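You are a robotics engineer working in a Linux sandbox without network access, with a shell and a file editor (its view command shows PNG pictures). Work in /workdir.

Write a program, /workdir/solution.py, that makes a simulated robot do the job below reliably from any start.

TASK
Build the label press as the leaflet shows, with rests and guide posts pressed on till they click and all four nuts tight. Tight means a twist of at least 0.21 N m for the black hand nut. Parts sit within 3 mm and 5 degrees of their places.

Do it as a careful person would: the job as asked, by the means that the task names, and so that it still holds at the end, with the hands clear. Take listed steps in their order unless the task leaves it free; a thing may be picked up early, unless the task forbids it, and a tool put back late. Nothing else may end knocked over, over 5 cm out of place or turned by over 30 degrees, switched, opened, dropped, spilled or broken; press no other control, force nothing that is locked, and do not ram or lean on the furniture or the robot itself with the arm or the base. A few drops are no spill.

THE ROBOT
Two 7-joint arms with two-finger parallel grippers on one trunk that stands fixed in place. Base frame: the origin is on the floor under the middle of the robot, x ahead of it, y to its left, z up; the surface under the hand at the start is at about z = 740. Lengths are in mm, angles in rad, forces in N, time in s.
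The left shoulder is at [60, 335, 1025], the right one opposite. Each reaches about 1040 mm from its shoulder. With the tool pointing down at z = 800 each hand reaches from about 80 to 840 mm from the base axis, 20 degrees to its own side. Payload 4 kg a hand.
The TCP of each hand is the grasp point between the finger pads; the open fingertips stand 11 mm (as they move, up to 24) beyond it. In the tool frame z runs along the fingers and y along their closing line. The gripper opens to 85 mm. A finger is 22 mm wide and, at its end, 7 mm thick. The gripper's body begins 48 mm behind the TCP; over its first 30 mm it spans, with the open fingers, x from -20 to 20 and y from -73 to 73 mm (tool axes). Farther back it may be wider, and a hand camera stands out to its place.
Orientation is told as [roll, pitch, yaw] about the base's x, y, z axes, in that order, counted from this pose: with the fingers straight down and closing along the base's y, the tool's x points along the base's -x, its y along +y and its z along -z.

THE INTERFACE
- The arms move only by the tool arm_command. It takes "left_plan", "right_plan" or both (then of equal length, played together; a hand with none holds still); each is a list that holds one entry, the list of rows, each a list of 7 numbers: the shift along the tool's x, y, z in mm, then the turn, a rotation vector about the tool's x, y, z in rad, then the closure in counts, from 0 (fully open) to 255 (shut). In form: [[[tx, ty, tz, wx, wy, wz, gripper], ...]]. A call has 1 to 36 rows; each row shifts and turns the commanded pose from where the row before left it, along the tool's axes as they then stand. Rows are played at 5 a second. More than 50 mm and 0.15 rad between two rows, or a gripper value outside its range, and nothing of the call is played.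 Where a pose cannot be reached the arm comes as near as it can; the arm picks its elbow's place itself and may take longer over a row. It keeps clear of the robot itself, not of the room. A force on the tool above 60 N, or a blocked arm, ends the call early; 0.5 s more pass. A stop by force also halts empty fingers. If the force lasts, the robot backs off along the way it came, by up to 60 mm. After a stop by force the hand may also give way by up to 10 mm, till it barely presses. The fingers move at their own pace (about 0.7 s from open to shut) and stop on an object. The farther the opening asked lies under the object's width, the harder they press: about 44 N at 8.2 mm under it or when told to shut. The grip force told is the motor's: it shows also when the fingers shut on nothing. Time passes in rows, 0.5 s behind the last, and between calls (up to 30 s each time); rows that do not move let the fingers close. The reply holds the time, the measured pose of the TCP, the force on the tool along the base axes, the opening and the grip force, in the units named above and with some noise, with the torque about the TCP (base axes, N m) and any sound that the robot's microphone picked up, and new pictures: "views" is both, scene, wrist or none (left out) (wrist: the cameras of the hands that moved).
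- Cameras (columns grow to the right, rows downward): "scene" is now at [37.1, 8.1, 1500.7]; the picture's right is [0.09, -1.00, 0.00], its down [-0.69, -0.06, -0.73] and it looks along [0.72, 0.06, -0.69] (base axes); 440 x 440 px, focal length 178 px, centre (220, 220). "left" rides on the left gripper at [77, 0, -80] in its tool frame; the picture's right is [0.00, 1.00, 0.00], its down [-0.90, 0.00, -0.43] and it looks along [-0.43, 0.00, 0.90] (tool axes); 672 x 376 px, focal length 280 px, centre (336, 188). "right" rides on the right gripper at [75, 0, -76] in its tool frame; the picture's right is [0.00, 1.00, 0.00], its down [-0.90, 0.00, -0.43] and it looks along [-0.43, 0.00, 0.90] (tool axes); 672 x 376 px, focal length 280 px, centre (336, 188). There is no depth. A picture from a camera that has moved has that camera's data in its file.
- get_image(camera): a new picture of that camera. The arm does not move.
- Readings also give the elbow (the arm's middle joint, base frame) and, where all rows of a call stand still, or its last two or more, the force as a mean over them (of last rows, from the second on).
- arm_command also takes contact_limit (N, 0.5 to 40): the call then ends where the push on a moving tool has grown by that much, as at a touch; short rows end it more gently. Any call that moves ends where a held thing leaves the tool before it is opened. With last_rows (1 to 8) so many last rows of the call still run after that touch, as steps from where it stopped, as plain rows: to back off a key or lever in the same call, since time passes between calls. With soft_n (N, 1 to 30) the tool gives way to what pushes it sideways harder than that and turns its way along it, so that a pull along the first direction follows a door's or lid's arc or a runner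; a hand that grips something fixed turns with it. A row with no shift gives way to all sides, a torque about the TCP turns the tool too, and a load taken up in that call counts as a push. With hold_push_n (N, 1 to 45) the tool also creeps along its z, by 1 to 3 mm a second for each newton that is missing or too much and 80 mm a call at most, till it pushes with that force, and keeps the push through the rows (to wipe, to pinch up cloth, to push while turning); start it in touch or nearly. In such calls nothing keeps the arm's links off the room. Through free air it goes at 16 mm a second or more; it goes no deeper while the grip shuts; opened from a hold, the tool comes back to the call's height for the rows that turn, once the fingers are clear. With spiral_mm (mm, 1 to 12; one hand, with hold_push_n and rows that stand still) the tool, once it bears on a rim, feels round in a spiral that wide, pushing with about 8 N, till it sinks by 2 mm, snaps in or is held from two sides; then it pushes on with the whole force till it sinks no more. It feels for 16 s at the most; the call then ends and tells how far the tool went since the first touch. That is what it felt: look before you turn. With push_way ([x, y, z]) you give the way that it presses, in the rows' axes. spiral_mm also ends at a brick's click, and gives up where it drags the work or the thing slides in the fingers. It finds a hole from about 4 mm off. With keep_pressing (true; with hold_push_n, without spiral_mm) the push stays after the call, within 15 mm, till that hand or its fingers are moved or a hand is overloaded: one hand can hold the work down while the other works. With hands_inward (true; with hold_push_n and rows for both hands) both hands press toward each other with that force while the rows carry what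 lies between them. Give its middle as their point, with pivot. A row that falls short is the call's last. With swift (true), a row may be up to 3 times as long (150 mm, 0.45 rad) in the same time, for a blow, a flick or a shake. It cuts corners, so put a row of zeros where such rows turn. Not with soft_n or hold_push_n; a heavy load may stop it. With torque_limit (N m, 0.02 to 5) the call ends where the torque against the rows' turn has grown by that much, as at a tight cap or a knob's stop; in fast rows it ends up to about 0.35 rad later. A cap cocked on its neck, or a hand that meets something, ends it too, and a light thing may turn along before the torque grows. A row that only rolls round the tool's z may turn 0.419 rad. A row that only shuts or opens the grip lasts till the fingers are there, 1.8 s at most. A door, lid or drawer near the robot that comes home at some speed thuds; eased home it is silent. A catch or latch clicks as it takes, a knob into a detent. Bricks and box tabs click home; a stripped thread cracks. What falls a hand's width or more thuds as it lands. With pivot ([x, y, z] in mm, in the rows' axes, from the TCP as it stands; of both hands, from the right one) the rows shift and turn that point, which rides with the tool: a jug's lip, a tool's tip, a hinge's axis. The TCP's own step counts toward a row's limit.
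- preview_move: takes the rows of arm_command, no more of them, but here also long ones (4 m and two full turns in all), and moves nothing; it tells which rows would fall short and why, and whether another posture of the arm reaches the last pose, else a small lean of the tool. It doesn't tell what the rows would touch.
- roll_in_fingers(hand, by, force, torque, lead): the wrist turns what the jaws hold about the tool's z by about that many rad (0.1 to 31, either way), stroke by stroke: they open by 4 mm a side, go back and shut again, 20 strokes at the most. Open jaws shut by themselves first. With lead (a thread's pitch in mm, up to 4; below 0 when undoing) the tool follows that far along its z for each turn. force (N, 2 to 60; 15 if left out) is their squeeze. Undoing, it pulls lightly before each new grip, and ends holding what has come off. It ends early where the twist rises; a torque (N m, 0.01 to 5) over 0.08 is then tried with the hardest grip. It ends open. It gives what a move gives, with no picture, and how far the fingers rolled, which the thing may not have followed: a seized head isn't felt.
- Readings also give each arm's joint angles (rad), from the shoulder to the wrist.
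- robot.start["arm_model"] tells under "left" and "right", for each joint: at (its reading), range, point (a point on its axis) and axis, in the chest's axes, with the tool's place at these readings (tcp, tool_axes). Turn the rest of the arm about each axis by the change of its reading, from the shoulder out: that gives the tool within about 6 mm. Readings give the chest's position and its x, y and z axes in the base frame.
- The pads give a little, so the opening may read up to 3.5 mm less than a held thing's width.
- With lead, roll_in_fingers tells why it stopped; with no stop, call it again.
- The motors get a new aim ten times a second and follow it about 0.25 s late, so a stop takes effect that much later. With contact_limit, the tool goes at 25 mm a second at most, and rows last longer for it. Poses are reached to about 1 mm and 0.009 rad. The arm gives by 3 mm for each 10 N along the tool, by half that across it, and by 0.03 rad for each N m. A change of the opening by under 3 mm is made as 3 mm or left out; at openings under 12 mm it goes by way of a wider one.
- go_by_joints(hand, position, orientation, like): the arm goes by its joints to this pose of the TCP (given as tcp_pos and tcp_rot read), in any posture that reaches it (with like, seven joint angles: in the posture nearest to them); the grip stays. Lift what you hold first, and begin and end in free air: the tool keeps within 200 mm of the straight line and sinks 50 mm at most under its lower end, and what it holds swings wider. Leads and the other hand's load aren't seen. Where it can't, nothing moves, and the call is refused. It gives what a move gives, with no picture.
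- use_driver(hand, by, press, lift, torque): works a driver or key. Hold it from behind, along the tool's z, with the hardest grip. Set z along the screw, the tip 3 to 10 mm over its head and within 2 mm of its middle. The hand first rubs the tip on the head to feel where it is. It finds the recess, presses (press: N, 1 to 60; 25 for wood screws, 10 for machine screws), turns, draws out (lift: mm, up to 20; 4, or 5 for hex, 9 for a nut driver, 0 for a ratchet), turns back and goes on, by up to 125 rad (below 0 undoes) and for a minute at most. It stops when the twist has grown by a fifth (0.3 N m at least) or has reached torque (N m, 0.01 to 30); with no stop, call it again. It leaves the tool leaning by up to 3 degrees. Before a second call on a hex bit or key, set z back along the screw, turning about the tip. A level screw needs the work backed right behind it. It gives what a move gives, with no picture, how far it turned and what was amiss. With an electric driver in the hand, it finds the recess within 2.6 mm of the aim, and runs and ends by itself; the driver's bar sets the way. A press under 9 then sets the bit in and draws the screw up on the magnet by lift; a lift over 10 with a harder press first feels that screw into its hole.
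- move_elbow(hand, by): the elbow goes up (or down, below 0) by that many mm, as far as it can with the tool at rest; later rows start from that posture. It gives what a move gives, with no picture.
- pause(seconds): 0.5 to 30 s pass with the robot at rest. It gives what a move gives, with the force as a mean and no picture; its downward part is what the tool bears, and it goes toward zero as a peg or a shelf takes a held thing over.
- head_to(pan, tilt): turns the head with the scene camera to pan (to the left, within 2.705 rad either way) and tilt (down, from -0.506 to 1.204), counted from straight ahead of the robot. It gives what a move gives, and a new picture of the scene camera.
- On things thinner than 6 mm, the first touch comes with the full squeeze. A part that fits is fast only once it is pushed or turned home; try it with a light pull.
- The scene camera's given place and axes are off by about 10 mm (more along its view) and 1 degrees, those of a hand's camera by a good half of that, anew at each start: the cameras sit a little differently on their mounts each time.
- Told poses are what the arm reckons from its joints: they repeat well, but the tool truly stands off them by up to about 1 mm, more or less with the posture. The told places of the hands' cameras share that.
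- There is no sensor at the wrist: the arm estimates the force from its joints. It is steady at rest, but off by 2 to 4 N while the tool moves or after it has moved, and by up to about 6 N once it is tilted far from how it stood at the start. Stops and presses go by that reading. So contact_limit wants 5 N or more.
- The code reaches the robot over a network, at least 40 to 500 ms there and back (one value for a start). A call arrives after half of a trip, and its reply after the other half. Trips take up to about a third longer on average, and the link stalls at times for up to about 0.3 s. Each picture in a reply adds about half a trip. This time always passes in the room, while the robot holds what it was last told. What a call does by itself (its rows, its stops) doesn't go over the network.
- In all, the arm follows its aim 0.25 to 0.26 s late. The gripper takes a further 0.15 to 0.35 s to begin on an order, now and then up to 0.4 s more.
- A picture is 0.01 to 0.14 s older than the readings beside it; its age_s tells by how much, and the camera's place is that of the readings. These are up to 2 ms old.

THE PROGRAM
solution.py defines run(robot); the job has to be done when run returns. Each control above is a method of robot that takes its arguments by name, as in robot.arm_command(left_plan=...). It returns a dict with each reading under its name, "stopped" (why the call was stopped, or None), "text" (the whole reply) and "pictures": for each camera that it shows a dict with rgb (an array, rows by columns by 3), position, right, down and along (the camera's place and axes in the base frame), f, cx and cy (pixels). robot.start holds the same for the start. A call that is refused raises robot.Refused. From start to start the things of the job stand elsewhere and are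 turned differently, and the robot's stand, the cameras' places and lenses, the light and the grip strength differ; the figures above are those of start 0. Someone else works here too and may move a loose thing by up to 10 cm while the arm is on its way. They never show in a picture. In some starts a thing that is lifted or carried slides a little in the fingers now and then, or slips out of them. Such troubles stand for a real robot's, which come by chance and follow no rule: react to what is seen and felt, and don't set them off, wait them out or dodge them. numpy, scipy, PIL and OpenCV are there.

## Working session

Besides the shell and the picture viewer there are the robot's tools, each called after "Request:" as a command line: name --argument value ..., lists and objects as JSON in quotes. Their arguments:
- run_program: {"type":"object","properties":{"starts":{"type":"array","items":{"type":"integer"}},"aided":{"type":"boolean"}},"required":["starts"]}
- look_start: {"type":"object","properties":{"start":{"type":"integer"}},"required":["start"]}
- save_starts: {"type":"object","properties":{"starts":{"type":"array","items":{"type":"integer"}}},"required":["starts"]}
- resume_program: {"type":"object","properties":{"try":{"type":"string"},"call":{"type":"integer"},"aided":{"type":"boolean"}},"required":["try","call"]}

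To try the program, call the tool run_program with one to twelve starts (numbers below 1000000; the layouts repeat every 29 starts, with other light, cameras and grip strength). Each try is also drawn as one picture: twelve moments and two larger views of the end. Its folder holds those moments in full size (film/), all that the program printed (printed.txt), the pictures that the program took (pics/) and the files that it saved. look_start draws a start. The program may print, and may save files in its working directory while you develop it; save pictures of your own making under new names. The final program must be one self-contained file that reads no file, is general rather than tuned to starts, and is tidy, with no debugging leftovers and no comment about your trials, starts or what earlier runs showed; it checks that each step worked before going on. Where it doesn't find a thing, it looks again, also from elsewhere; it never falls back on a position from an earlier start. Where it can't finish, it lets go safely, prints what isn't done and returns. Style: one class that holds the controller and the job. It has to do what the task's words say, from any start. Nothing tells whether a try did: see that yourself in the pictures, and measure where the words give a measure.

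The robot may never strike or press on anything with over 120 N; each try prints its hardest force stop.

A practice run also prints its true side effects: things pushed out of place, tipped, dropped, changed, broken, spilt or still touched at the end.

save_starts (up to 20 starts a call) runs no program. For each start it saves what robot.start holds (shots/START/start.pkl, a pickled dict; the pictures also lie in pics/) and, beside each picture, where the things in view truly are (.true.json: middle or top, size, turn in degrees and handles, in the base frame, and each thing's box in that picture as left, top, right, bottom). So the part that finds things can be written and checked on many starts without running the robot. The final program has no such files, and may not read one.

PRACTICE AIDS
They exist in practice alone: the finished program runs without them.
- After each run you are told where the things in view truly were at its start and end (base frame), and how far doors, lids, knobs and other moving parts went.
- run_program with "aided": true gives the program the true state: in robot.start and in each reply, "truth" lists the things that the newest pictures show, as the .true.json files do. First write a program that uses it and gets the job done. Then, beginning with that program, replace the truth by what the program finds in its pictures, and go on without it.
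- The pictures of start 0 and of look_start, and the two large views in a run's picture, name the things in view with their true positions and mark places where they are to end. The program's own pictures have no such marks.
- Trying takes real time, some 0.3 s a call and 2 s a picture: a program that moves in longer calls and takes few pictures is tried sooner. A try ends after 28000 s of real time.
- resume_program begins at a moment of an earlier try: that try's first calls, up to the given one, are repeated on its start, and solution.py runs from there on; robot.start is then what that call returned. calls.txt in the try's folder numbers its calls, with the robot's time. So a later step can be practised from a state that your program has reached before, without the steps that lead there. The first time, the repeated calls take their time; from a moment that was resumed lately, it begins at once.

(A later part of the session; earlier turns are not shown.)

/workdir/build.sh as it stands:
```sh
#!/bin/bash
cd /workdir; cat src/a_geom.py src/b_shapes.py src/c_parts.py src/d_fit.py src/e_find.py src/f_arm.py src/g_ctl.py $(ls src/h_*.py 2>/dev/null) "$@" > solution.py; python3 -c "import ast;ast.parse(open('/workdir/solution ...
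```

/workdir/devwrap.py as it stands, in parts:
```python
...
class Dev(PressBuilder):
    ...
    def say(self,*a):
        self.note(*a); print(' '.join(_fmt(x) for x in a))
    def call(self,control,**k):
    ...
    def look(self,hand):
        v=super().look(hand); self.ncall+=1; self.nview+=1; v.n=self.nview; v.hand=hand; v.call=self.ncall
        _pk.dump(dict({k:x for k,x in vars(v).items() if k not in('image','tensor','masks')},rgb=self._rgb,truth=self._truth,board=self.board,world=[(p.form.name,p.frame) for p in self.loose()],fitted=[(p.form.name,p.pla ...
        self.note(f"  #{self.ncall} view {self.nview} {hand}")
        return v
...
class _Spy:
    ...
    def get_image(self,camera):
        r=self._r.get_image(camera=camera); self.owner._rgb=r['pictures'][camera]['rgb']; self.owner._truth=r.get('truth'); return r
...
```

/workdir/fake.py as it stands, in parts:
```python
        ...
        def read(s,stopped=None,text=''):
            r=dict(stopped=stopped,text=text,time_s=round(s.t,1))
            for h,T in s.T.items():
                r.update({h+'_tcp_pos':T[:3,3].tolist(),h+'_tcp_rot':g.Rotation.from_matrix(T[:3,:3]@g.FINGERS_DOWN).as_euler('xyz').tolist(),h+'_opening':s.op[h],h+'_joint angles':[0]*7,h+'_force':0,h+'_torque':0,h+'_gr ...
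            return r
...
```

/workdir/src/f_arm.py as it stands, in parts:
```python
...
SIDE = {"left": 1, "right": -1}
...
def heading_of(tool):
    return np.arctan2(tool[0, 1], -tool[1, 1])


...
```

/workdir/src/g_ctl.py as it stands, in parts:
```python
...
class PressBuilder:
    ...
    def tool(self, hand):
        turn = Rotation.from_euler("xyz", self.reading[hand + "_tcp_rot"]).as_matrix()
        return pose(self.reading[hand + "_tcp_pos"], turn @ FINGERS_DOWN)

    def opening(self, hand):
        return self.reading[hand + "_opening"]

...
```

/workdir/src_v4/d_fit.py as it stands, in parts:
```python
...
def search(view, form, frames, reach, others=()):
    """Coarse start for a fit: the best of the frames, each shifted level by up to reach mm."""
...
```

View /workdir/v/a.png

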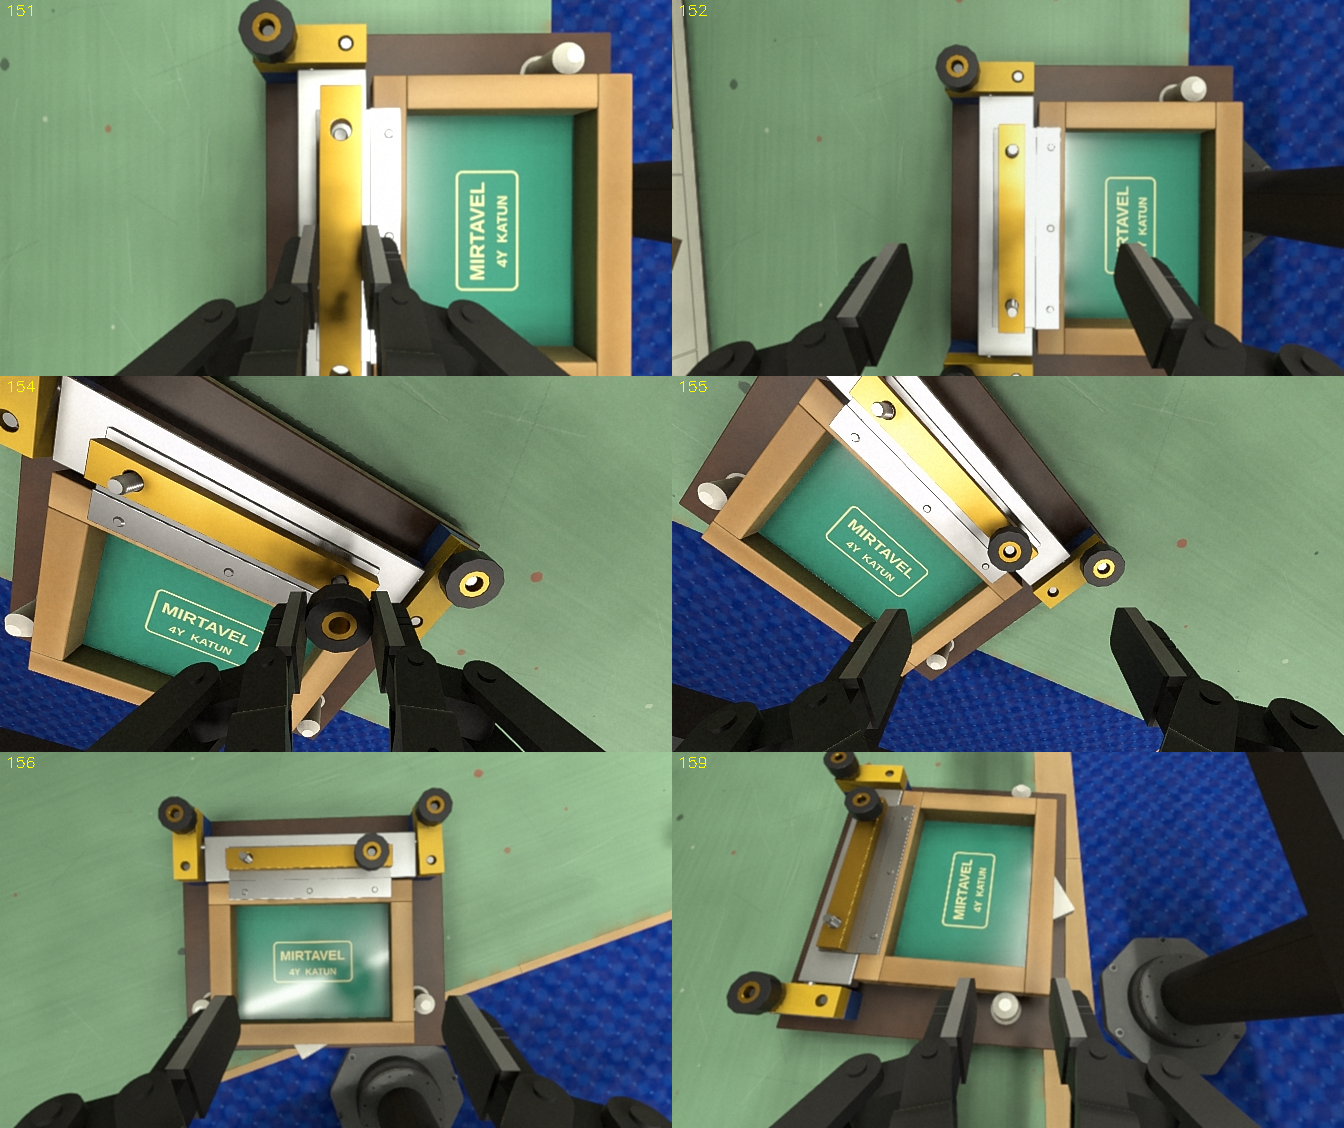

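```bash
cd /workdir && python3 - <<'E'
import glob,re
for f in sorted(glob.glob('runs/0*/log.txt')):
    L=open(f).read().split('\n'); step=None; n=0
    for i,l in enumerate(L):
        if l.startswith('=== step'): step=l.split()[2]
        if 'passed its limit' in l:
            n+=1
            if n<4: print(f.split('/')[1],'step',step,l[:130].strip(),'|',l.split('stopped:')[-1][-60:])
E
python3 - <<'E'
import glob,re,numpy as np
rows=[]
for f in sorted(glob.glob('/workdir/runs/0*/log.txt')):
    L=open(f).read().split('\n'); step=None
    for i,l in enumerate(L):
        if l.startswith('=== step'): step=l.split()[2]
        if l.startswith('put_on left') and i+1<len(L) and 'roll_in' in L[i+1]:
            rolled=0; 
            for k in L[i+1:i+25]:
                if k.startswith('=== '): break
                m=re.search(r'fingers rolled: (\S+)',k)
                if m: rolled+=float(m[1])
            e=re.search(r'err \[([^\]]*)\]',L[i+1])[1].split()
            rows.append((f.split('/')[3],int(step),float(l.split()[-1]),rolled,*map(float,e)))
import collections
for s in (11,12,15,16):
    R=[r for r in rows if r[1]==s and r[0][:3]>='012']
    A=np.array([r[2:] for r in R]); print(s,len(R)); print(np.percentile(A,[0,5,25,50,75,95,100],axis=0).round(1))
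E
```

```text
018_start1 step 6 #137 317.6 l 15 [620.2 236.  915.8] hd -15 err [-52.6 129.9  44.1] [-6.8 -1.1  4.3] F [-2.1, -0.5, -0.3] T [0.13, -0.19, 0.07] o | n the other arm); the commanded pose is now the measured one
018_start9 step 6 #139 294.5 l 15 [677.3 257.7 906. ] hd -25 err [-45.4 126.8  34.3] [-4.2 -0.1  2.4] F [0.8, 0.0, -0.7] T [-0.24, 0.06, -0.07] op | n the other arm); the commanded pose is now the measured one
021_start120 step 15 #612 1792.5 r roll_in_fingers [668.8 -52.4 828.3] hd -114 err [ -7.7   0.6 -13.5] [  -4.2    0.1 -144.7] F [-1.6, -0.1, -11.8] T | ose is now the measured one fingers rolled: 2.356 strokes: 2
11 10
[[ 5.2 38.1 -2.8 -1.6 -3.6]
 [ 5.8 38.1 -2.3 -1.4 -3.3]
 [ 6.8 38.3 -1.2 -1.1 -2.8]
 [ 7.3 39.8 -0.8 -0.7 -2.2]
 [ 7.7 46.6 -0.1 -0.4 -2. ]
 [ 7.9 56.7  0.9 -0.1 -1. ]
 [ 8.  58.4  1.   0.1 -1. ]]
12 10
[[ 4.7 38.  -1.8 -0.9 -3.7]
 [ 4.9 38.  -1.8 -0.9 -3.6]
 [ 5.3 38.1 -1.   0.2 -3.2]
 [ 5.8 38.4 -0.2  0.5 -2.2]
 [ 7.1 41.1  0.2  0.7 -1.5]
 [ 7.5 45.5  0.5  0.9 -1.2]
 [ 7.5 49.1  0.7  0.9 -1.1]]
15 8
[[  6.7  30.5  -7.7  -1.3 -13.5]
 [  6.8  33.1  -5.8  -1.3  -9.1]
 [  7.5  38.   -1.8  -0.7  -0. ]
 [  7.6  39.5  -1.5  -0.2   0.6]
 [  8.   43.   -0.8   0.4   1.4]
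 [  8.4  53.8  -0.3   0.6   1.5]
 [  8.4  58.9  -0.3   0.6   1.5]]
16 8
[[ 6.3 37.9 -2.7 -0.2 -3.5]
 [ 6.5 37.9 -2.4 -0.2 -3.3]
 [ 7.1 38.  -1.4  0.1 -2.8]
 [ 8.2 41.5 -1.   0.4 -2.2]
 [ 8.8 42.6 -0.1  0.9 -1.2]
 [ 9.  46.8  1.1  1.5  0.8]
 [ 9.  48.7  1.1  1.7  1.6]]
```

```bash
cd /workdir && ls runs | sed 's/_.*//' | sort | uniq -c | tr '\n' ' '; echo; for r in 010 011 012 013 014 015 016 017 018 019 020 021; do echo -n "$r: "; cat runs/${r}_*/log.txt 2>/dev/null | grep -c "rose to the torque"; done; grep -h -B3 -A8 "roll_in" runs/018_start2/log.txt | tail -40 | cut -c1-250; cat mkres.py; cat body.txt | head -20; du -sh runs; df -h . | tail -1
```

```text
      1 002       1 004       1 005       1 006       6 007       1 008       1 009       1 010       1 011       1 012       1 013       1 014       1 015      12 016       6 017       4 018      10 019       8 020       8 021 
010: 0
011: 1
012: 6
013: 0
014: 1
015: 4
016: 30
017: 0
018: 24
019: 0
020: 8
021: 40
# usage: mkres.py RUN STEP [LAST]  -> t_res.py with the state embedded; prints the call to resume from
import sys,base64,pickle
run,i=sys.argv[1],int(sys.argv[2]); last=sys.argv[3] if len(sys.argv)>3 else 99
raw=open(f'/workdir/runs/{run}/state_{i}.pkl','rb').read()
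body=open(sys.argv[4]).read() if len(sys.argv)>4 else f'    b.go({i},{last})\n'
open('/workdir/t_res.py','w').write(f"def run(robot):\n    b=dev(robot,{base64.b64encode(raw)!r})\n"+body)
print('resume',run,'call',pickle.loads(raw)['ncall'])
    h='right'; b.aim={x:b.tool(x) for x in SIDE}; b.closure[h]=closure_for(44)
    def twist():
        b.call('pause',seconds=1); return b.reading[h+'_torque'][2]
    b.move(h,raised(b.aim[h],-3),step=2)
    b.say('open',twist())
    b.set_jaws(h,20); b.say('shut',twist(),np.degrees(heading_of(b.tool(h))))
    for k in range(14):
        b.play({h:[b.aim[h]@flat(0,0,0,0.015)]*2})
        b.say(k,'aim %.2f is %.2f'%(np.degrees(heading_of(b.aim[h])),np.degrees(heading_of(b.tool(h)))),twist(),b.opening(h),'heard' in b.reading['text'])
        if abs(b.reading[h+'_torque'][2])>0.6: break
    b.set_jaws(h,44); b.say('open',twist())
    for t in (0.3,0.45,0.6,0.8,1.0,1.3):
        b.call('roll_in_fingers',hand=h,by=1.5,lead=1.25,torque=t)
        b.say(t,[l for l in b.reading['text'].split('\n') if not l.startswith(('left_','right_','chest','head','time_s'))])
    b.look(h)
14G	runs
/dev/vda        252G   16G   67G  19% /grep: runs/018_start2/log.txt: No such file or directory
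```

```bash
cd /workdir && cat > body.txt <<'E'
    h='right'; b.aim={x:b.tool(x) for x in SIDE}; b.closure[h]=0
    def tr():
        T=robot.get_image(camera='scene').get('truth') or []
        b.say([(t['name'].split()[-1],t['centre'],t['yaw'],t['tilt']) for t in T if t['name'].split()[-1] in('board','platen','bar','screen') or ('nut' in t['name'] and abs(t['centre'][1]+52)<20)])
    b.call('roll_in_fingers',hand=h,by=31,lead=1.25,torque=0.42); b.say(b.reading['text']); tr(); b.look(h)
E
python3 mkres.py 021_start120 15 15 body.txt && ./build.sh devwrap.py t_res.py
```

```text
resume 021_start120 call 601
```

Request:
resume_program --try "021_start120" --call 611 --aided true

```text
start 120: the program ran to its end; ended at 1793 s after 3 calls; force stops 1, the hardest at 60 N; side effects: sp nut1 is still touched; picture: runs/022_start120/film.png
truly, at the start (base frame, mm): press board middle [800.0, 19.0, 776.0], turned -96.0 degrees; white platen middle [585.0, 222.0, 745.0], turned -111.0 degrees; hinge bar middle [871.0, -330.0, 759.0], turned -87.0 degrees; printing screen middle [784.0, 298.0, 750.0], turned -92.0 degrees; brass strip middle [581.0, 22.0, 745.0], turned -90.0 degrees; blue bearing block middle [761.0, -219.0, 750.0], turned -89.0 degrees; yellow bearing top middle [759.0, -313.0, 747.0], turned -93.0 degrees; blue bearing block middle [716.0, -269.0, 750.0], turned -97.0 degrees; yellow bearing top middle [739.0, -393.0, 747.0], turned -62.0 degrees; red rubber rest middle [541.0, 306.0, 746.0], turned -79.0 degrees; red rubber rest middle [577.0, 362.0, 746.0], turned -83.0 degrees; white guide post middle [621.0, 134.0, 755.0], turned -81.0 degrees; white guide post middle [700.0, -175.0, 755.0], turned -94.0 degrees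; black hand nut middle [645.0, -202.0, 748.0], turned -112.0 degrees; black hand nut middle [570.0, -215.0, 748.0], turned -117.0 degrees; black hand nut middle [543.0, -296.0, 748.0], turned -85.0 degrees
truly, at the end (base frame, mm): press board middle [623.0, 25.0, 776.0], turned -108.0 degrees; white platen middle [544.0, 34.0, 771.0], turned -79.0 degrees; hinge bar middle [691.0, 1.0, 799.0], turned -109.0 degrees; printing screen middle [611.0, 28.0, 789.0], turned -109.0 degrees; brass strip middle [686.0, 1.0, 803.0], turned -109.0 degrees; blue bearing block middle [740.0, 105.0, 776.0], turned -109.0 degrees; yellow bearing top middle [740.0, 104.0, 793.0], turned 71.0 degrees; blue bearing block middle [667.0, -108.0, 776.0], turned -109.0 degrees; yellow bearing top middle [667.0, -108.0, 793.0], turned 74.0 degrees; red rubber rest middle [514.0, -2.0, 772.0], turned -148.0 degrees; red rubber rest middle [552.0, 112.0, 772.0], turned -117.0 degrees; white guide post middle [523.0, -53.0, 781.0], turned -120.0 degrees; white guide post middle [590.0, 147.0, 781.0], turned -82.0 degrees; black hand nut middle [688.0, -115.0, 808.0], turned -176.0 degrees; black hand nut middle [669.0, -50.0, 820.0], turned 105.0 degrees; black hand nut middle [759.0, 97.0, 808.0], turned 101.0 degrees
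time_s: 1792.5
left_tcp_pos: [490.6, 530.0, 979.7]
left_tcp_rot: [0.004, 0.441, 3.142]
left_force: [-1.5, 0.5, 0.9]
left_torque: [-0.3, -0.28, -0.15]
left_opening: 84.7
left_gripper_force: 0.2
left_joint angles: [-0.654, 0.237, -0.072, 1.923, -0.382, 0.644, 0.859]
left_elbow: [135.1, 393.9, 1434.1]
right_tcp_pos: [668.6, -52.4, 828.4]
right_tcp_rot: [0.04, 0.024, 1.146]
right_force: [-1.6, -0.1, -11.8]
right_torque: [0.18, 0.12, -0.05]
right_opening: 29.2
right_gripper_force: 35.7
right_joint angles: [0.52, 1.115, 0.339, 0.709, -0.319, 1.396, -2.292]
right_elbow: [392.0, -147.0, 1208.0]
chest position: [0.1, 0.0, 1024.7]
chest axes: [[1.0, 0.0, -0.0002], [0.0, 1.0, 0.0], [0.0002, 0.0, 1.0]]
head pan, tilt: [-0.038, 0.855]
stops so far: 1, the hardest at 60 N
stopped: the force on the tool passed its limit at 60 N (the readings are from after the stop); the commanded pose is now the measured one
fingers rolled: 2.356
strokes: 2
[('board', [623.0, 25.0, 776.0], -108.0, 0), ('platen', [544.0, 34.0, 771.0], -79.0, 0), ('bar', [691.0, 1.0, 799.0], -109.0, 2), ('screen', [611.0, 28.0, 789.0], -109.0, 1), ('nut', [669.0, -50.0, 820.0], 105.0, 2)]
```

```bash
cd /workdir && cat > body.txt <<'E'
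    h='right'; b.aim={x:b.tool(x) for x in SIDE}; b.closure[h]=255; b.closure['left']=0
    def tr():
        T=robot.get_image(camera='scene').get('truth') or []
        return [(t['name'].split()[-1],t['centre'],t['yaw'],t['tilt']) for t in T if t['name'].split()[-1] in('board','platen','bar') or ('nut' in t['name'] and abs(t['centre'][1]+52)<20)]
    def rep(tag):
        r=b.reading; b.say(tag,r['time_s'],r[h+'_tcp_pos'],'hd %.0f'%np.degrees(heading_of(b.tool(h))),r[h+'_force'],r[h+'_torque'],b.opening(h),r['stopped'],tr())
    rep('start')
    for k in range(12):
        s=b.call('roll_in_fingers',hand=h,by=0.3,lead=1.25,torque=0.42); rep(k); b.look(h)
        if s: break
E
python3 mkres.py 021_start120 15 15 body.txt && ./build.sh devwrap.py t_res.py
```

```text
resume 021_start120 call 601
```

Request:
resume_program --try "021_start120" --call 611 --aided true

```text
start 120: the program ran to its end; ended at 1862 s after 37 calls; force stops 0; side effects: none; picture: runs/023_start120/film.png
truly, at the start (base frame, mm): press board middle [800.0, 19.0, 776.0], turned -96.0 degrees; white platen middle [585.0, 222.0, 745.0], turned -111.0 degrees; hinge bar middle [871.0, -330.0, 759.0], turned -87.0 degrees; printing screen middle [784.0, 298.0, 750.0], turned -92.0 degrees; brass strip middle [581.0, 22.0, 745.0], turned -90.0 degrees; blue bearing block middle [761.0, -219.0, 750.0], turned -89.0 degrees; yellow bearing top middle [759.0, -313.0, 747.0], turned -93.0 degrees; blue bearing block middle [716.0, -269.0, 750.0], turned -97.0 degrees; yellow bearing top middle [739.0, -393.0, 747.0], turned -62.0 degrees; red rubber rest middle [541.0, 306.0, 746.0], turned -79.0 degrees; red rubber rest middle [577.0, 362.0, 746.0], turned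 -83.0 degrees; white guide post middle [621.0, 134.0, 755.0], turned -81.0 degrees; white guide post middle [700.0, -175.0, 755.0], turned -94.0 degrees; black hand nut middle [645.0, -202.0, 748.0], turned -112.0 degrees; black hand nut middle [570.0, -215.0, 748.0], turned -117.0 degrees; black hand nut middle [543.0, -296.0, 748.0], turned -85.0 degrees
truly, at the end (base frame, mm): press board middle [607.0, 1.0, 776.0], turned -89.0 degrees; hinge bar middle [680.0, 3.0, 799.0], turned -89.0 degrees; printing screen middle [596.0, 2.0, 788.0], turned -89.0 degrees; brass strip middle [675.0, 2.0, 801.0], turned -89.0 degrees; blue bearing block middle [692.0, 114.0, 776.0], turned -89.0 degrees; yellow bearing top middle [691.0, 113.0, 793.0], turned 90.0 degrees; blue bearing block middle [694.0, -110.0, 776.0], turned -90.0 degrees; yellow bearing top middle [694.0, -109.0, 793.0], turned 90.0 degrees; white guide post middle [538.0, -105.0, 781.0], turned -101.0 degrees; white guide post middle [536.0, 106.0, 781.0], turned -63.0 degrees; black hand nut middle [714.0, -110.0, 808.0], turned -160.0 degrees; black hand nut middle [675.0, -53.0, 821.0], turned 49.0 degrees; black hand nut middle [712.0, 114.0, 808.0], turned 121.0 degrees; black hand nut middle [586.0, -403.0, 748.0], turned -63.0 degrees; leaflet middle [1066.0, 14.0, 873.0], turned -85.0 degrees
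 -0.03, 0.03] 44.40 None [('board', [607.0, 1.0, 776.0], -89.0, 0), ('bar', [680.0, 2.0, 799.0], -89.0, 0), ('nut', [675.0, -53.0, 821.0], -121.0, 0)]
1 1796.50 [676.6, -52.3, 842.4] hd -4 [-0.7, -1.8, 1.2] [0.22, -0.09, 0.03] 44.00 None [('board', [607.0, 1.0, 776.0], -89.0, 0), ('bar', [680.0, 2.0, 799.0], -89.0, 0), ('nut', [675.0, -53.0, 821.0], -139.0, 0)]
2 1802.40 [676.6, -52.5, 841.8] hd -21 [-0.8, -2.4, 1.4] [0.26, -0.05, -0.09] 44.00 None [('board', [607.0, 1.0, 776.0], -89.0, 0), ('bar', [680.0, 3.0, 799.0], -89.0, 0), ('nut', [675.0, -53.0, 821.0], -156.0, 0)]
3 1808.50 [676.5, -53.3, 842.0] hd -38 [-0.8, -2.4, 1.3] [0.31, 0.04, -0.1] 44.00 None [('board', [607.0, 1.0, 776.0], -89.0, 0), ('bar', [680.0, 3.0, 799.0], -89.0, 0), ('nut', [675.0, -52.0, 821.0], -173.0, 0)]
4 1814.20 [677.0, -52.8, 841.9] hd -55 [-0.9, -1.5, 0.3] [0.24, -0.09, -0.02] 44.00 None [('board', [607.0, 1.0, 776.0], -89.0, 0), ('bar', [680.0, 3.0, 799.0], -89.0, 0), ('nut', [675.0, -52.0, 821.0], 170.0, 0)]
5 1819.80 [676.0, -53.6, 842.2] hd -73 [-0.4, -1.9, 0.0] [0.34, -0.01, -0.16] 44.00 None [('board', [607.0, 1.0, 776.0], -89.0, 0), ('bar', [680.0, 3.0, 799.0], -89.0, 0), ('nut', [675.0, -52.0, 821.0], 152.0, 0)]
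6 1825.60 [676.8, -53.6, 842.2] hd -90 [-1.3, -2.1, 0.1] [0.32, -0.25, -0.05] 44.00 None [('board', [607.0, 1.0, 776.0], -89.0, 0), ('bar', [680.0, 3.0, 799.0], -89.0, 0), ('nut', [675.0, -52.0, 821.0], 135.0, 0)]
7 1831.50 [675.9, -53.0, 841.9] hd -107 [0.2, -3.0, -0.1] [0.42, 0.01, -0.1] 44.00 None [('board', [607.0, 1.0, 776.0], -89.0, 0), ('bar', [680.0, 3.0, 799.0], -89.0, 0), ('nut', [675.0, -52.0, 821.0], 118.0, 0)]
8 1837.20 [675.6, -52.8, 842.0] hd -125 [0.5, -3.2, 0.9] [0.44, 0.12, -0.16] 44.00 None [('board', [607.0, 1.0, 776.0], -89.0, 0), ('bar', [680.0, 3.0, 799.0], -89.0, 0), ('nut', [675.0, -52.0, 821.0], 101.0, 0)]
9 1842.80 [675.9, -53.1, 842.0] hd -142 [-1.7, -2.6, -0.3] [0.38, -0.26, -0.14] 44.00 None [('board', [607.0, 1.0, 776.0], -89.0, 0), ('bar', [680.0, 3.0, 799.0], -89.0, 0), ('nut', [675.0, -52.0, 821.0], 84.0, 0)]
10 1855.50 [675.5, -52.5, 842.8] hd -97 [0.0, -2.0, 0.4] [0.29, 0.09, -0.1] 44.00 None [('board', [607.0, 1.0, 776.0], -89.0, 0), ('bar', [680.0, 3.0, 799.0], -89.0, 0), ('nut', [675.0, -53.0, 821.0], 67.0, 0)]
11 1861.40 [675.5, -52.6, 842.8] hd -115 [-1.2, -1.6, 1.4] [0.23, -0.2, -0.16] 44.00 None [('board', [607.0, 1.0, 776.0], -89.0, 0), ('bar', [680.0, 3.0, 799.0], -89.0, 0), ('nut', [675.0, -53.0, 821.0], 49.0, 0)]
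```

```bash
cd /workdir && cat > body_roll.txt <<'E'
    h='right'; b.aim={x:b.tool(x) for x in SIDE}; b.closure[h]=255; b.closure['left']=0
    def tr():
        T=robot.get_image(camera='scene').get('truth') or []
        return [(t['name'].split()[-1],t['centre'],t['yaw'],t['tilt']) for t in T if t['name'].split()[-1] in('board','bar') or ('nut' in t['name'] and abs(t['centre'][1]+52)<20)]
    def rep(tag):
        r=b.reading; b.say(tag,r['time_s'],r[h+'_tcp_pos'],'hd %.0f'%np.degrees(heading_of(b.tool(h))),r[h+'_force'],r[h+'_torque'],b.opening(h),r[h+'_joint angles'],r['stopped'],r['text'][-40:].replace('\n',' '),tr())
    rep('start')
E
cp body_roll.txt body.txt; cat >> body.txt <<'E'
    b.call('roll_in_fingers',hand=h,by=2.1,lead=1.25,torque=0.42); rep('a')
    b.call('roll_in_fingers',hand=h,by=4,lead=1.25,torque=0.42); rep('b')
E
python3 mkres.py 021_start120 15 15 body.txt && ./build.sh devwrap.py t_res.py
```

```text
resume 021_start120 call 601
```

Request:
resume_program --try "021_start120" --call 611 --aided true

```text
start 120: the program ran to its end; ended at 1814 s after 5 calls; force stops 0; side effects: none; picture: runs/024_start120/film.png
truly, at the start (base frame, mm): press board middle [800.0, 19.0, 776.0], turned -96.0 degrees; white platen middle [585.0, 222.0, 745.0], turned -111.0 degrees; hinge bar middle [871.0, -330.0, 759.0], turned -87.0 degrees; printing screen middle [784.0, 298.0, 750.0], turned -92.0 degrees; brass strip middle [581.0, 22.0, 745.0], turned -90.0 degrees; blue bearing block middle [761.0, -219.0, 750.0], turned -89.0 degrees; yellow bearing top middle [759.0, -313.0, 747.0], turned -93.0 degrees; blue bearing block middle [716.0, -269.0, 750.0], turned -97.0 degrees; yellow bearing top middle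 [739.0, -393.0, 747.0], turned -62.0 degrees; red rubber rest middle [541.0, 306.0, 746.0], turned -79.0 degrees; red rubber rest middle [577.0, 362.0, 746.0], turned -83.0 degrees; white guide post middle [621.0, 134.0, 755.0], turned -81.0 degrees; white guide post middle [700.0, -175.0, 755.0], turned -94.0 degrees; black hand nut middle [645.0, -202.0, 748.0], turned -112.0 degrees; black hand nut middle [570.0, -215.0, 748.0], turned -117.0 degrees; black hand nut middle [543.0, -296.0, 748.0], turned -85.0 degrees
truly, at the end (base frame, mm): press board middle [607.0, 1.0, 776.0], turned -89.0 degrees; hinge bar middle [680.0, 2.0, 799.0], turned -89.0 degrees; printing screen middle [596.0, 2.0, 788.0], turned -89.0 degrees; brass strip middle [675.0, 2.0, 801.0], turned -89.0 degrees; yellow bearing top middle [691.0, 113.0, 793.0], turned 90.0 degrees; blue bearing block middle [694.0, -110.0, 776.0], turned -90.0 degrees; yellow bearing top middle [694.0, -109.0, 793.0], turned 90.0 degrees; black hand nut middle [714.0, -110.0, 808.0], turned -160.0 degrees; black hand nut middle [675.0, -53.0, 821.0], turned -89.0 degrees; black hand nut middle [712.0, 114.0, 808.0], turned 121.0 degrees; leaflet middle [1066.0, 14.0, 873.0], turned -85.0 degrees
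start 1785.60 [676.6, -52.9, 841.7] hd 30 [-1.4, -2.1, 0.7] [0.23, 0.07, -0.11] 29.60 [0.389, 1.091, -0.103, 0.703, 0.093, 1.36, 0.073] stopped in row 9 (right hand): the force on the tool changed by as much as was asked; the commanded pose now lies on the row's line, as far along as the tool got row's line, as far along as the tool got [('board', [607.0, 1.0, 776.0], -89.0, 0), ('bar', [680.0, 1.0, 799.0], -89.0, 0), ('nut', [676.0, -53.0, 823.0], -112.0, 1)]
a 1793.60 [675.1, -53.7, 842.0] hd -90 [-0.2, -1.6, 0.4] [0.19, 0.12, -0.04] 44.40 [0.504, 1.082, 0.276, 0.73, -0.251, 1.361, -1.885] None  0.855] fingers rolled: 2.094 strokes: 2 [('board', [607.0, 1.0, 776.0], -89.0, 0), ('bar', [680.0, 2.0, 799.0], -89.0, 0), ('nut', [675.0, -53.0, 821.0], 142.0, 0)]
b 1814.00 [675.3, -53.3, 841.6] hd -138 [-0.4, -1.5, 1.0] [0.26, -0.02, -0.12] 44.40 [0.546, 1.093, 0.424, 0.731, -0.387, 1.381, -2.67] None  0.855] fingers rolled: 3.997 strokes: 2 [('board', [607.0, 1.0, 776.0], -89.0, 0), ('bar', [680.0, 2.0, 799.0], -89.0, 0), ('nut', [675.0, -53.0, 821.0], -89.0, 0)]
```

```bash
cd /workdir && cp body_roll.txt body.txt; cat >> body.txt <<'E'
    b.call('pause',seconds=10); rep('p')
    b.call('roll_in_fingers',hand=h,by=3.2,lead=1.25,torque=0.42); rep('b')
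E
python3 mkres.py 021_start120 15 15 body.txt && ./build.sh devwrap.py t_res.py
```

```text
resume 021_start120 call 601
```

Request:
resume_program --try "021_start120" --call 611 --aided true

```text
start 120: the program ran to its end; ended at 1816 s after 5 calls; force stops 0; side effects: none; picture: runs/025_start120/film.png
truly, at the start (base frame, mm): press board middle [800.0, 19.0, 776.0], turned -96.0 degrees; white platen middle [585.0, 222.0, 745.0], turned -111.0 degrees; hinge bar middle [871.0, -330.0, 759.0], turned -87.0 degrees; printing screen middle [784.0, 298.0, 750.0], turned -92.0 degrees; brass strip middle [581.0, 22.0, 745.0], turned -90.0 degrees; blue bearing block middle [761.0, -219.0, 750.0], turned -89.0 degrees; yellow bearing top middle [759.0, -313.0, 747.0], turned -93.0 degrees; blue bearing block middle [716.0, -269.0, 750.0], turned -97.0 degrees; yellow bearing top middle [739.0, -393.0, 747.0], turned -62.0 degrees; red rubber rest middle [541.0, 306.0, 746.0], turned -79.0 degrees; red rubber rest middle [577.0, 362.0, 746.0], turned -83.0 degrees; white guide post middle [621.0, 134.0, 755.0], turned -81.0 degrees; white guide post middle [700.0, -175.0, 755.0], turned -94.0 degrees; black hand nut middle [645.0, -202.0, 748.0], turned -112.0 degrees; black hand nut middle [570.0, -215.0, 748.0], turned -117.0 degrees; black hand nut middle [543.0, -296.0, 748.0], turned -85.0 degrees
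truly, at the end (base frame, mm): press board middle [607.0, 1.0, 776.0], turned -89.0 degrees; hinge bar middle [680.0, 3.0, 799.0], turned -89.0 degrees; printing screen middle [597.0, 2.0, 788.0], turned -89.0 degrees; brass strip middle [675.0, 2.0, 801.0], turned -89.0 degrees; blue bearing block middle [692.0, 114.0, 776.0], turned -89.0 degrees; yellow bearing top middle [691.0, 113.0, 793.0], turned 90.0 degrees; blue bearing block middle [694.0, -110.0, 776.0], turned -90.0 degrees; yellow bearing top middle [694.0, -109.0, 793.0], turned 90.0 degrees; white guide post middle [538.0, -105.0, 781.0], turned -101.0 degrees; white guide post middle [536.0, 106.0, 781.0], turned -63.0 degrees; black hand nut middle [714.0, -110.0, 808.0], turned -160.0 degrees; black hand nut middle [675.0, -52.0, 821.0], turned 67.0 degrees; black hand nut middle [712.0, 114.0, 808.0], turned 121.0 degrees; black hand nut middle [586.0, -403.0, 748.0], turned -63.0 degrees; leaflet middle [1066.0, 14.0, 873.0], turned -85.0 degrees
start 1785.60 [676.6, -52.9, 841.7] hd 30 [-1.4, -2.1, 0.7] [0.23, 0.07, -0.11] 29.60 [0.389, 1.091, -0.103, 0.703, 0.093, 1.36, 0.073] stopped in row 9 (right hand): the force on the tool changed by as much as was asked; the commanded pose now lies on the row's line, as far along as the tool got row's line, as far along as the tool got [('board', [607.0, 1.0, 776.0], -89.0, 0), ('bar', [680.0, 1.0, 799.0], -89.0, 0), ('nut', [676.0, -53.0, 823.0], -112.0, 1)]
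p 1796.30 [677.0, -52.6, 842.2] hd 30 [-1.3, -1.7, 0.5] [0.27, -0.02, -0.17] 29.60 [0.389, 1.091, -0.103, 0.703, 0.093, 1.36, 0.073] None 0, 1.0]] head pan, tilt: [-0.038, 0.855] [('board', [607.0, 1.0, 776.0], -89.0, 0), ('bar', [680.0, 1.0, 799.0], -89.0, 0), ('nut', [676.0, -53.0, 823.0], -112.0, 1)]
b 1815.80 [675.5, -52.4, 841.7] hd 28 [-0.5, -1.4, 0.4] [0.24, 0.0, 0.04] 44.40 [0.391, 1.087, -0.094, 0.712, 0.082, 1.354, 0.04] None  0.855] fingers rolled: 3.194 strokes: 3 [('board', [607.0, 1.0, 776.0], -89.0, 0), ('bar', [680.0, 3.0, 799.0], -89.0, 0), ('nut', [675.0, -52.0, 821.0], 67.0, 0)]
```

```bash
cd /workdir && cp body_roll.txt body.txt; sed -i "s/    rep('start')//" body.txt; cat >> body.txt <<'E'
    b.call('roll_in_fingers',hand=h,by=2.3,lead=1.25,torque=0.42); rep('b')
E
python3 mkres.py 021_start120 15 15 body.txt && ./build.sh devwrap.py t_res.py
```

```text
resume 021_start120 call 601
```

Request:
resume_program --try "021_start120" --call 611 --aided true

```text
start 120: the program ran to its end; ended at 1794 s after 2 calls; force stops 0; side effects: none; picture: runs/026_start120/film.png
truly, at the start (base frame, mm): press board middle [800.0, 19.0, 776.0], turned -96.0 degrees; white platen middle [585.0, 222.0, 745.0], turned -111.0 degrees; hinge bar middle [871.0, -330.0, 759.0], turned -87.0 degrees; printing screen middle [784.0, 298.0, 750.0], turned -92.0 degrees; brass strip middle [581.0, 22.0, 745.0], turned -90.0 degrees; blue bearing block middle [761.0, -219.0, 750.0], turned -89.0 degrees; yellow bearing top middle [759.0, -313.0, 747.0], turned -93.0 degrees; blue bearing block middle [716.0, -269.0, 750.0], turned -97.0 degrees; yellow bearing top middle [739.0, -393.0, 747.0], turned -62.0 degrees; red rubber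 rest middle [541.0, 306.0, 746.0], turned -79.0 degrees; red rubber rest middle [577.0, 362.0, 746.0], turned -83.0 degrees; white guide post middle [621.0, 134.0, 755.0], turned -81.0 degrees; white guide post middle [700.0, -175.0, 755.0], turned -94.0 degrees; black hand nut middle [645.0, -202.0, 748.0], turned -112.0 degrees; black hand nut middle [570.0, -215.0, 748.0], turned -117.0 degrees; black hand nut middle [543.0, -296.0, 748.0], turned -85.0 degrees
truly, at the end (base frame, mm): press board middle [607.0, 1.0, 776.0], turned -89.0 degrees; hinge bar middle [680.0, 2.0, 799.0], turned -89.0 degrees; printing screen middle [597.0, 2.0, 788.0], turned -89.0 degrees; brass strip middle [676.0, 2.0, 801.0], turned -89.0 degrees; blue bearing block middle [692.0, 114.0, 776.0], turned -89.0 degrees; yellow bearing top middle [691.0, 113.0, 793.0], turned 90.0 degrees; blue bearing block middle [694.0, -110.0, 776.0], turned -90.0 degrees; yellow bearing top middle [694.0, -109.0, 793.0], turned 90.0 degrees; white guide post middle [538.0, -105.0, 781.0], turned -101.0 degrees; black hand nut middle [714.0, -110.0, 808.0], turned -160.0 degrees; black hand nut middle [675.0, -53.0, 821.0], turned 114.0 degrees; black hand nut middle [712.0, 114.0, 808.0], turned 121.0 degrees; black hand nut middle [586.0, -403.0, 748.0], turned -63.0 degrees; leaflet middle [1066.0, 14.0, 873.0], turned -85.0 degrees
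b 1793.70 [676.2, -53.0, 841.8] hd -102 [0.0, -1.6, 1.4] [0.23, 0.14, -0.08] 44.40 [0.513, 1.091, 0.309, 0.716, -0.278, 1.375, -2.082] None  0.855] fingers rolled: 2.304 strokes: 2 [('board', [607.0, 1.0, 776.0], -89.0, 0), ('bar', [680.0, 2.0, 799.0], -89.0, 0), ('nut', [675.0, -53.0, 821.0], 114.0, 0)]
```

```bash
cd /workdir && sed -i "s/by=2.3/by=3.2/" body.txt; python3 mkres.py 021_start120 15 15 body.txt && ./build.sh devwrap.py t_res.py
```

```text
resume 021_start120 call 601
```

Request:
resume_program --try "021_start120" --call 611 --aided true

```text
start 120: the program ran to its end; ended at 1793 s after 2 calls; force stops 1, the hardest at 60 N; side effects: sp nut1 is still touched; picture: runs/027_start120/film.png
truly, at the start (base frame, mm): press board middle [800.0, 19.0, 776.0], turned -96.0 degrees; white platen middle [585.0, 222.0, 745.0], turned -111.0 degrees; hinge bar middle [871.0, -330.0, 759.0], turned -87.0 degrees; printing screen middle [784.0, 298.0, 750.0], turned -92.0 degrees; brass strip middle [581.0, 22.0, 745.0], turned -90.0 degrees; blue bearing block middle [761.0, -219.0, 750.0], turned -89.0 degrees; yellow bearing top middle [759.0, -313.0, 747.0], turned -93.0 degrees; blue bearing block middle [716.0, -269.0, 750.0], turned -97.0 degrees; yellow bearing top middle [739.0, -393.0, 747.0], turned -62.0 degrees; red rubber rest middle [541.0, 306.0, 746.0], turned -79.0 degrees; red rubber rest middle [577.0, 362.0, 746.0], turned -83.0 degrees; white guide post middle [621.0, 134.0, 755.0], turned -81.0 degrees; white guide post middle [700.0, -175.0, 755.0], turned -94.0 degrees; black hand nut middle [645.0, -202.0, 748.0], turned -112.0 degrees; black hand nut middle [570.0, -215.0, 748.0], turned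 -117.0 degrees; black hand nut middle [543.0, -296.0, 748.0], turned -85.0 degrees
truly, at the end (base frame, mm): press board middle [623.0, 25.0, 776.0], turned -108.0 degrees; white platen middle [544.0, 34.0, 771.0], turned -79.0 degrees; hinge bar middle [691.0, 1.0, 799.0], turned -109.0 degrees; printing screen middle [611.0, 28.0, 789.0], turned -109.0 degrees; brass strip middle [686.0, 2.0, 803.0], turned -109.0 degrees; yellow bearing top middle [740.0, 105.0, 793.0], turned 71.0 degrees; blue bearing block middle [667.0, -108.0, 776.0], turned -109.0 degrees; yellow bearing top middle [667.0, -108.0, 793.0], turned 74.0 degrees; white guide post middle [523.0, -53.0, 781.0], turned -120.0 degrees; black hand nut middle [688.0, -115.0, 808.0], turned -176.0 degrees; black hand nut middle [669.0, -50.0, 820.0], turned 105.0 degrees; black hand nut middle [759.0, 97.0, 808.0], turned 101.0 degrees; black hand nut middle [586.0, -403.0, 748.0], turned -63.0 degrees; leaflet middle [1066.0, 14.0, 873.0], turned -85.0 degrees
b 1792.50 [668.6, -52.4, 828.4] hd -114 [-1.6, -0.1, -11.8] [0.18, 0.12, -0.05] 29.20 [0.52, 1.115, 0.339, 0.709, -0.319, 1.396, -2.292] the force on the tool passed its limit at 60 N (the readings are from after the stop); the commanded pose is now the measured one red one fingers rolled: 2.356 strokes: 2 [('board', [623.0, 25.0, 776.0], -108.0, 0), ('bar', [691.0, 1.0, 799.0], -109.0, 2), ('nut', [669.0, -50.0, 820.0], 105.0, 2)]
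```

```bash
cd /workdir && sed -i "s/by=3.2/by=2.356/" body.txt; python3 mkres.py 021_start120 15 15 body.txt && ./build.sh devwrap.py t_res.py; head -5 runs/023_start120/printed.txt | cut -c1-300; grep roll_in runs/023_start120/log.txt | cut -c1-260 | head -12
```

```text
resume 021_start120 call 601
start 1785.60 [676.6, -52.9, 841.7] hd 30 [-1.4, -2.1, 0.7] [0.23, 0.07, -0.11] 29.60 stopped in row 9 (right hand): the force on the tool changed by as much as was asked; the commanded pose now lies on the row's line, as far along as the tool got [('board', [607.0, 1.0, 776.0], -89.0, 0), ('bar', [
0 1790.70 [676.7, -52.6, 842.2] hd 13 [-0.4, -2.4, -0.3] [0.44, -0.03, 0.03] 44.40 None [('board', [607.0, 1.0, 776.0], -89.0, 0), ('bar', [680.0, 2.0, 799.0], -89.0, 0), ('nut', [675.0, -53.0, 821.0], -121.0, 0)]
1 1796.50 [676.6, -52.3, 842.4] hd -4 [-0.7, -1.8, 1.2] [0.22, -0.09, 0.03] 44.00 None [('board', [607.0, 1.0, 776.0], -89.0, 0), ('bar', [680.0, 2.0, 799.0], -89.0, 0), ('nut', [675.0, -53.0, 821.0], -139.0, 0)]
2 1802.40 [676.6, -52.5, 841.8] hd -21 [-0.8, -2.4, 1.4] [0.26, -0.05, -0.09] 44.00 None [('board', [607.0, 1.0, 776.0], -89.0, 0), ('bar', [680.0, 3.0, 799.0], -89.0, 0), ('nut', [675.0, -53.0, 821.0], -156.0, 0)]
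3 1808.50 [676.5, -53.3, 842.0] hd -38 [-0.8, -2.4, 1.3] [0.31, 0.04, -0.1] 44.00 None [('board', [607.0, 1.0, 776.0], -89.0, 0), ('bar', [680.0, 3.0, 799.0], -89.0, 0), ('nut', [675.0, -52.0, 821.0], -173.0, 0)]
  #602 1790.7 r roll_in_fingers [676.7 -52.6 842.2] hd 13 err [0.1 0.3 0.5] [  0.1  -0.2 -17.1] F [-0.4, -2.4, -0.3] T [0.44, -0.03, 0.03] op 44.4/0.0 J [ 0.4  1.1 -0.1  0.7  0.   1.4 -0.2] fingers rolled: 0.297 strokes: 1
  #604 1796.5 r roll_in_fingers [676.6 -52.3 842.4] hd -4 err [0.  0.6 0.7] [ -0.2  -0.3 -34.4] F [-0.7, -1.8, 1.2] T [0.22, -0.09, 0.03] op 44.0/0.1 J [ 0.4  1.1  0.   0.7 -0.   1.4 -0.5] fingers rolled: 0.297 strokes: 1
  #606 1802.4 r roll_in_fingers [676.6 -52.5 841.8] hd -21 err [0.  0.4 0.1] [ -0.3  -0.4 -51.5] F [-0.8, -2.4, 1.4] T [0.26, -0.05, -0.09] op 44.0/0.1 J [ 0.4  1.1  0.1  0.7 -0.1  1.4 -0.8] fingers rolled: 0.297 strokes: 1
  #608 1808.5 r roll_in_fingers [676.5 -53.3 842. ] hd -38 err [-0.1 -0.4  0.3] [ -0.4  -0.3 -68.8] F [-0.8, -2.4, 1.3] T [0.31, 0.04, -0.1] op 44.0/0.1 J [ 0.5  1.1  0.1  0.7 -0.1  1.3 -1. ] fingers rolled: 0.297 strokes: 1
  #610 1814.2 r roll_in_fingers [677.  -52.8 841.9] hd -55 err [0.4 0.1 0.2] [ -0.7  -0.4 -85.9] F [-0.9, -1.5, 0.3] T [0.24, -0.09, -0.02] op 44.0/0.1 J [ 0.5  1.1  0.2  0.7 -0.2  1.4 -1.3] fingers rolled: 0.297 strokes: 1
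  #612 1819.8 r roll_in_fingers [676.  -53.6 842.2] hd -73 err [-0.6 -0.7  0.5] [  -0.8   -0.5 -103.3] F [-0.4, -1.9, 0.0] T [0.34, -0.01, -0.16] op 44.0/0.2 J [ 0.5  1.1  0.2  0.7 -0.2  1.4 -1.6] fingers rolled: 0.297 strokes: 1
  #614 1825.6 r roll_in_fingers [676.8 -53.6 842.2] hd -90 err [ 0.2 -0.7  0.5] [  -1.1   -0.4 -120.6] F [-1.3, -2.1, 0.1] T [0.32, -0.25, -0.05] op 44.0/0.0 J [ 0.5  1.1  0.3  0.7 -0.3  1.4 -1.9] fingers rolled: 0.297 strokes: 1
  #616 1831.5 r roll_in_fingers [675.9 -53.  841.9] hd -107 err [-0.7 -0.1  0.2] [  -1.2   -0.2 -137.5] F [0.2, -3.0, -0.1] T [0.42, 0.01, -0.1] op 44.0/0.1 J [ 0.5  1.1  0.3  0.7 -0.3  1.4 -2.2] fingers rolled: 0.297 strokes: 1
  #618 1837.2 r roll_in_fingers [675.6 -52.8 842. ] hd -125 err [-1.   0.1  0.3] [  -1.8   -0.4 -155. ] F [0.5, -3.2, 0.9] T [0.44, 0.12, -0.16] op 44.0/0.0 J [ 0.5  1.1  0.4  0.7 -0.3  1.4 -2.5] fingers rolled: 0.297 strokes: 1
  #620 1842.8 r roll_in_fingers [675.9 -53.1 842. ] hd -142 err [-0.7 -0.2  0.3] [  -1.9   -0.3 -171.9] F [-1.7, -2.6, -0.3] T [0.38, -0.26, -0.14] op 44.0/0.0 J [ 0.5  1.1  0.4  0.7 -0.4  1.4 -2.7] fingers rolled: 0.297 strokes: 1
  #622 1855.5 r roll_in_fingers [675.5 -52.5 842.8] hd -97 err [-1.1  0.4  1.1] [  -1.3   -0.5 -127.9] F [0.0, -2.0, 0.4] T [0.29, 0.09, -0.1] op 44.0/0.0 J [ 0.5  1.1  0.3  0.7 -0.3  1.4 -2. ] fingers rolled: 0.297 strokes: 1
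  #624 1861.4 r roll_in_fingers [675.5 -52.6 842.8] hd -115 err [-1.1  0.3  1.1] [  -1.4   -0.2 -145.4] F [-1.2, -1.6, 1.4] T [0.23, -0.2, -0.16] op 44.0/0.1 J [ 0.5  1.1  0.3  0.7 -0.3  1.4 -2.3] fingers rolled: 0.297 strokes: 1
```

Request:
resume_program --try "021_start120" --call 611 --aided true

```text
start 120: the program ran to its end; ended at 1794 s after 2 calls; force stops 0; side effects: none; picture: runs/028_start120/film.png
truly, at the start (base frame, mm): press board middle [800.0, 19.0, 776.0], turned -96.0 degrees; white platen middle [585.0, 222.0, 745.0], turned -111.0 degrees; hinge bar middle [871.0, -330.0, 759.0], turned -87.0 degrees; printing screen middle [784.0, 298.0, 750.0], turned -92.0 degrees; brass strip middle [581.0, 22.0, 745.0], turned -90.0 degrees; blue bearing block middle [761.0, -219.0, 750.0], turned -89.0 degrees; yellow bearing top middle [759.0, -313.0, 747.0], turned -93.0 degrees; blue bearing block middle [716.0, -269.0, 750.0], turned -97.0 degrees; yellow bearing top middle [739.0, -393.0, 747.0], turned -62.0 degrees; red rubber rest middle [541.0, 306.0, 746.0], turned -79.0 degrees; red rubber rest middle [577.0, 362.0, 746.0], turned -83.0 degrees; white guide post middle [621.0, 134.0, 755.0], turned -81.0 degrees; white guide post middle [700.0, -175.0, 755.0], turned -94.0 degrees; black hand nut middle [645.0, -202.0, 748.0], turned -112.0 degrees; black hand nut middle [570.0, -215.0, 748.0], turned -117.0 degrees; black hand nut middle [543.0, -296.0, 748.0], turned -85.0 degrees
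truly, at the end (base frame, mm): press board middle [607.0, 1.0, 776.0], turned -89.0 degrees; hinge bar middle [680.0, 3.0, 799.0], turned -89.0 degrees; printing screen middle [597.0, 2.0, 788.0], turned -89.0 degrees; brass strip middle [675.0, 2.0, 801.0], turned -89.0 degrees; blue bearing block middle [692.0, 114.0, 776.0], turned -89.0 degrees; yellow bearing top middle [691.0, 113.0, 793.0], turned 90.0 degrees; blue bearing block middle [694.0, -110.0, 776.0], turned -90.0 degrees; yellow bearing top middle [694.0, -109.0, 793.0], turned 90.0 degrees; white guide post middle [538.0, -105.0, 781.0], turned -101.0 degrees; black hand nut middle [714.0, -110.0, 808.0], turned -160.0 degrees; black hand nut middle [675.0, -52.0, 821.0], turned 117.0 degrees; black hand nut middle [712.0, 114.0, 808.0], turned 121.0 degrees; black hand nut middle [586.0, -403.0, 748.0], turned -63.0 degrees; leaflet middle [1066.0, 14.0, 873.0], turned -85.0 degrees
b 1793.70 [675.1, -53.4, 839.3] hd -105 [0.1, -2.8, 1.1] [0.43, 0.11, -0.05] 44.40 [0.518, 1.082, 0.318, 0.744, -0.288, 1.351, -2.124] None  0.855] fingers rolled: 2.356 strokes: 2 [('board', [607.0, 1.0, 776.0], -89.0, 0), ('bar', [680.0, 3.0, 799.0], -89.0, 0), ('nut', [675.0, -52.0, 821.0], 117.0, 0)]
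```

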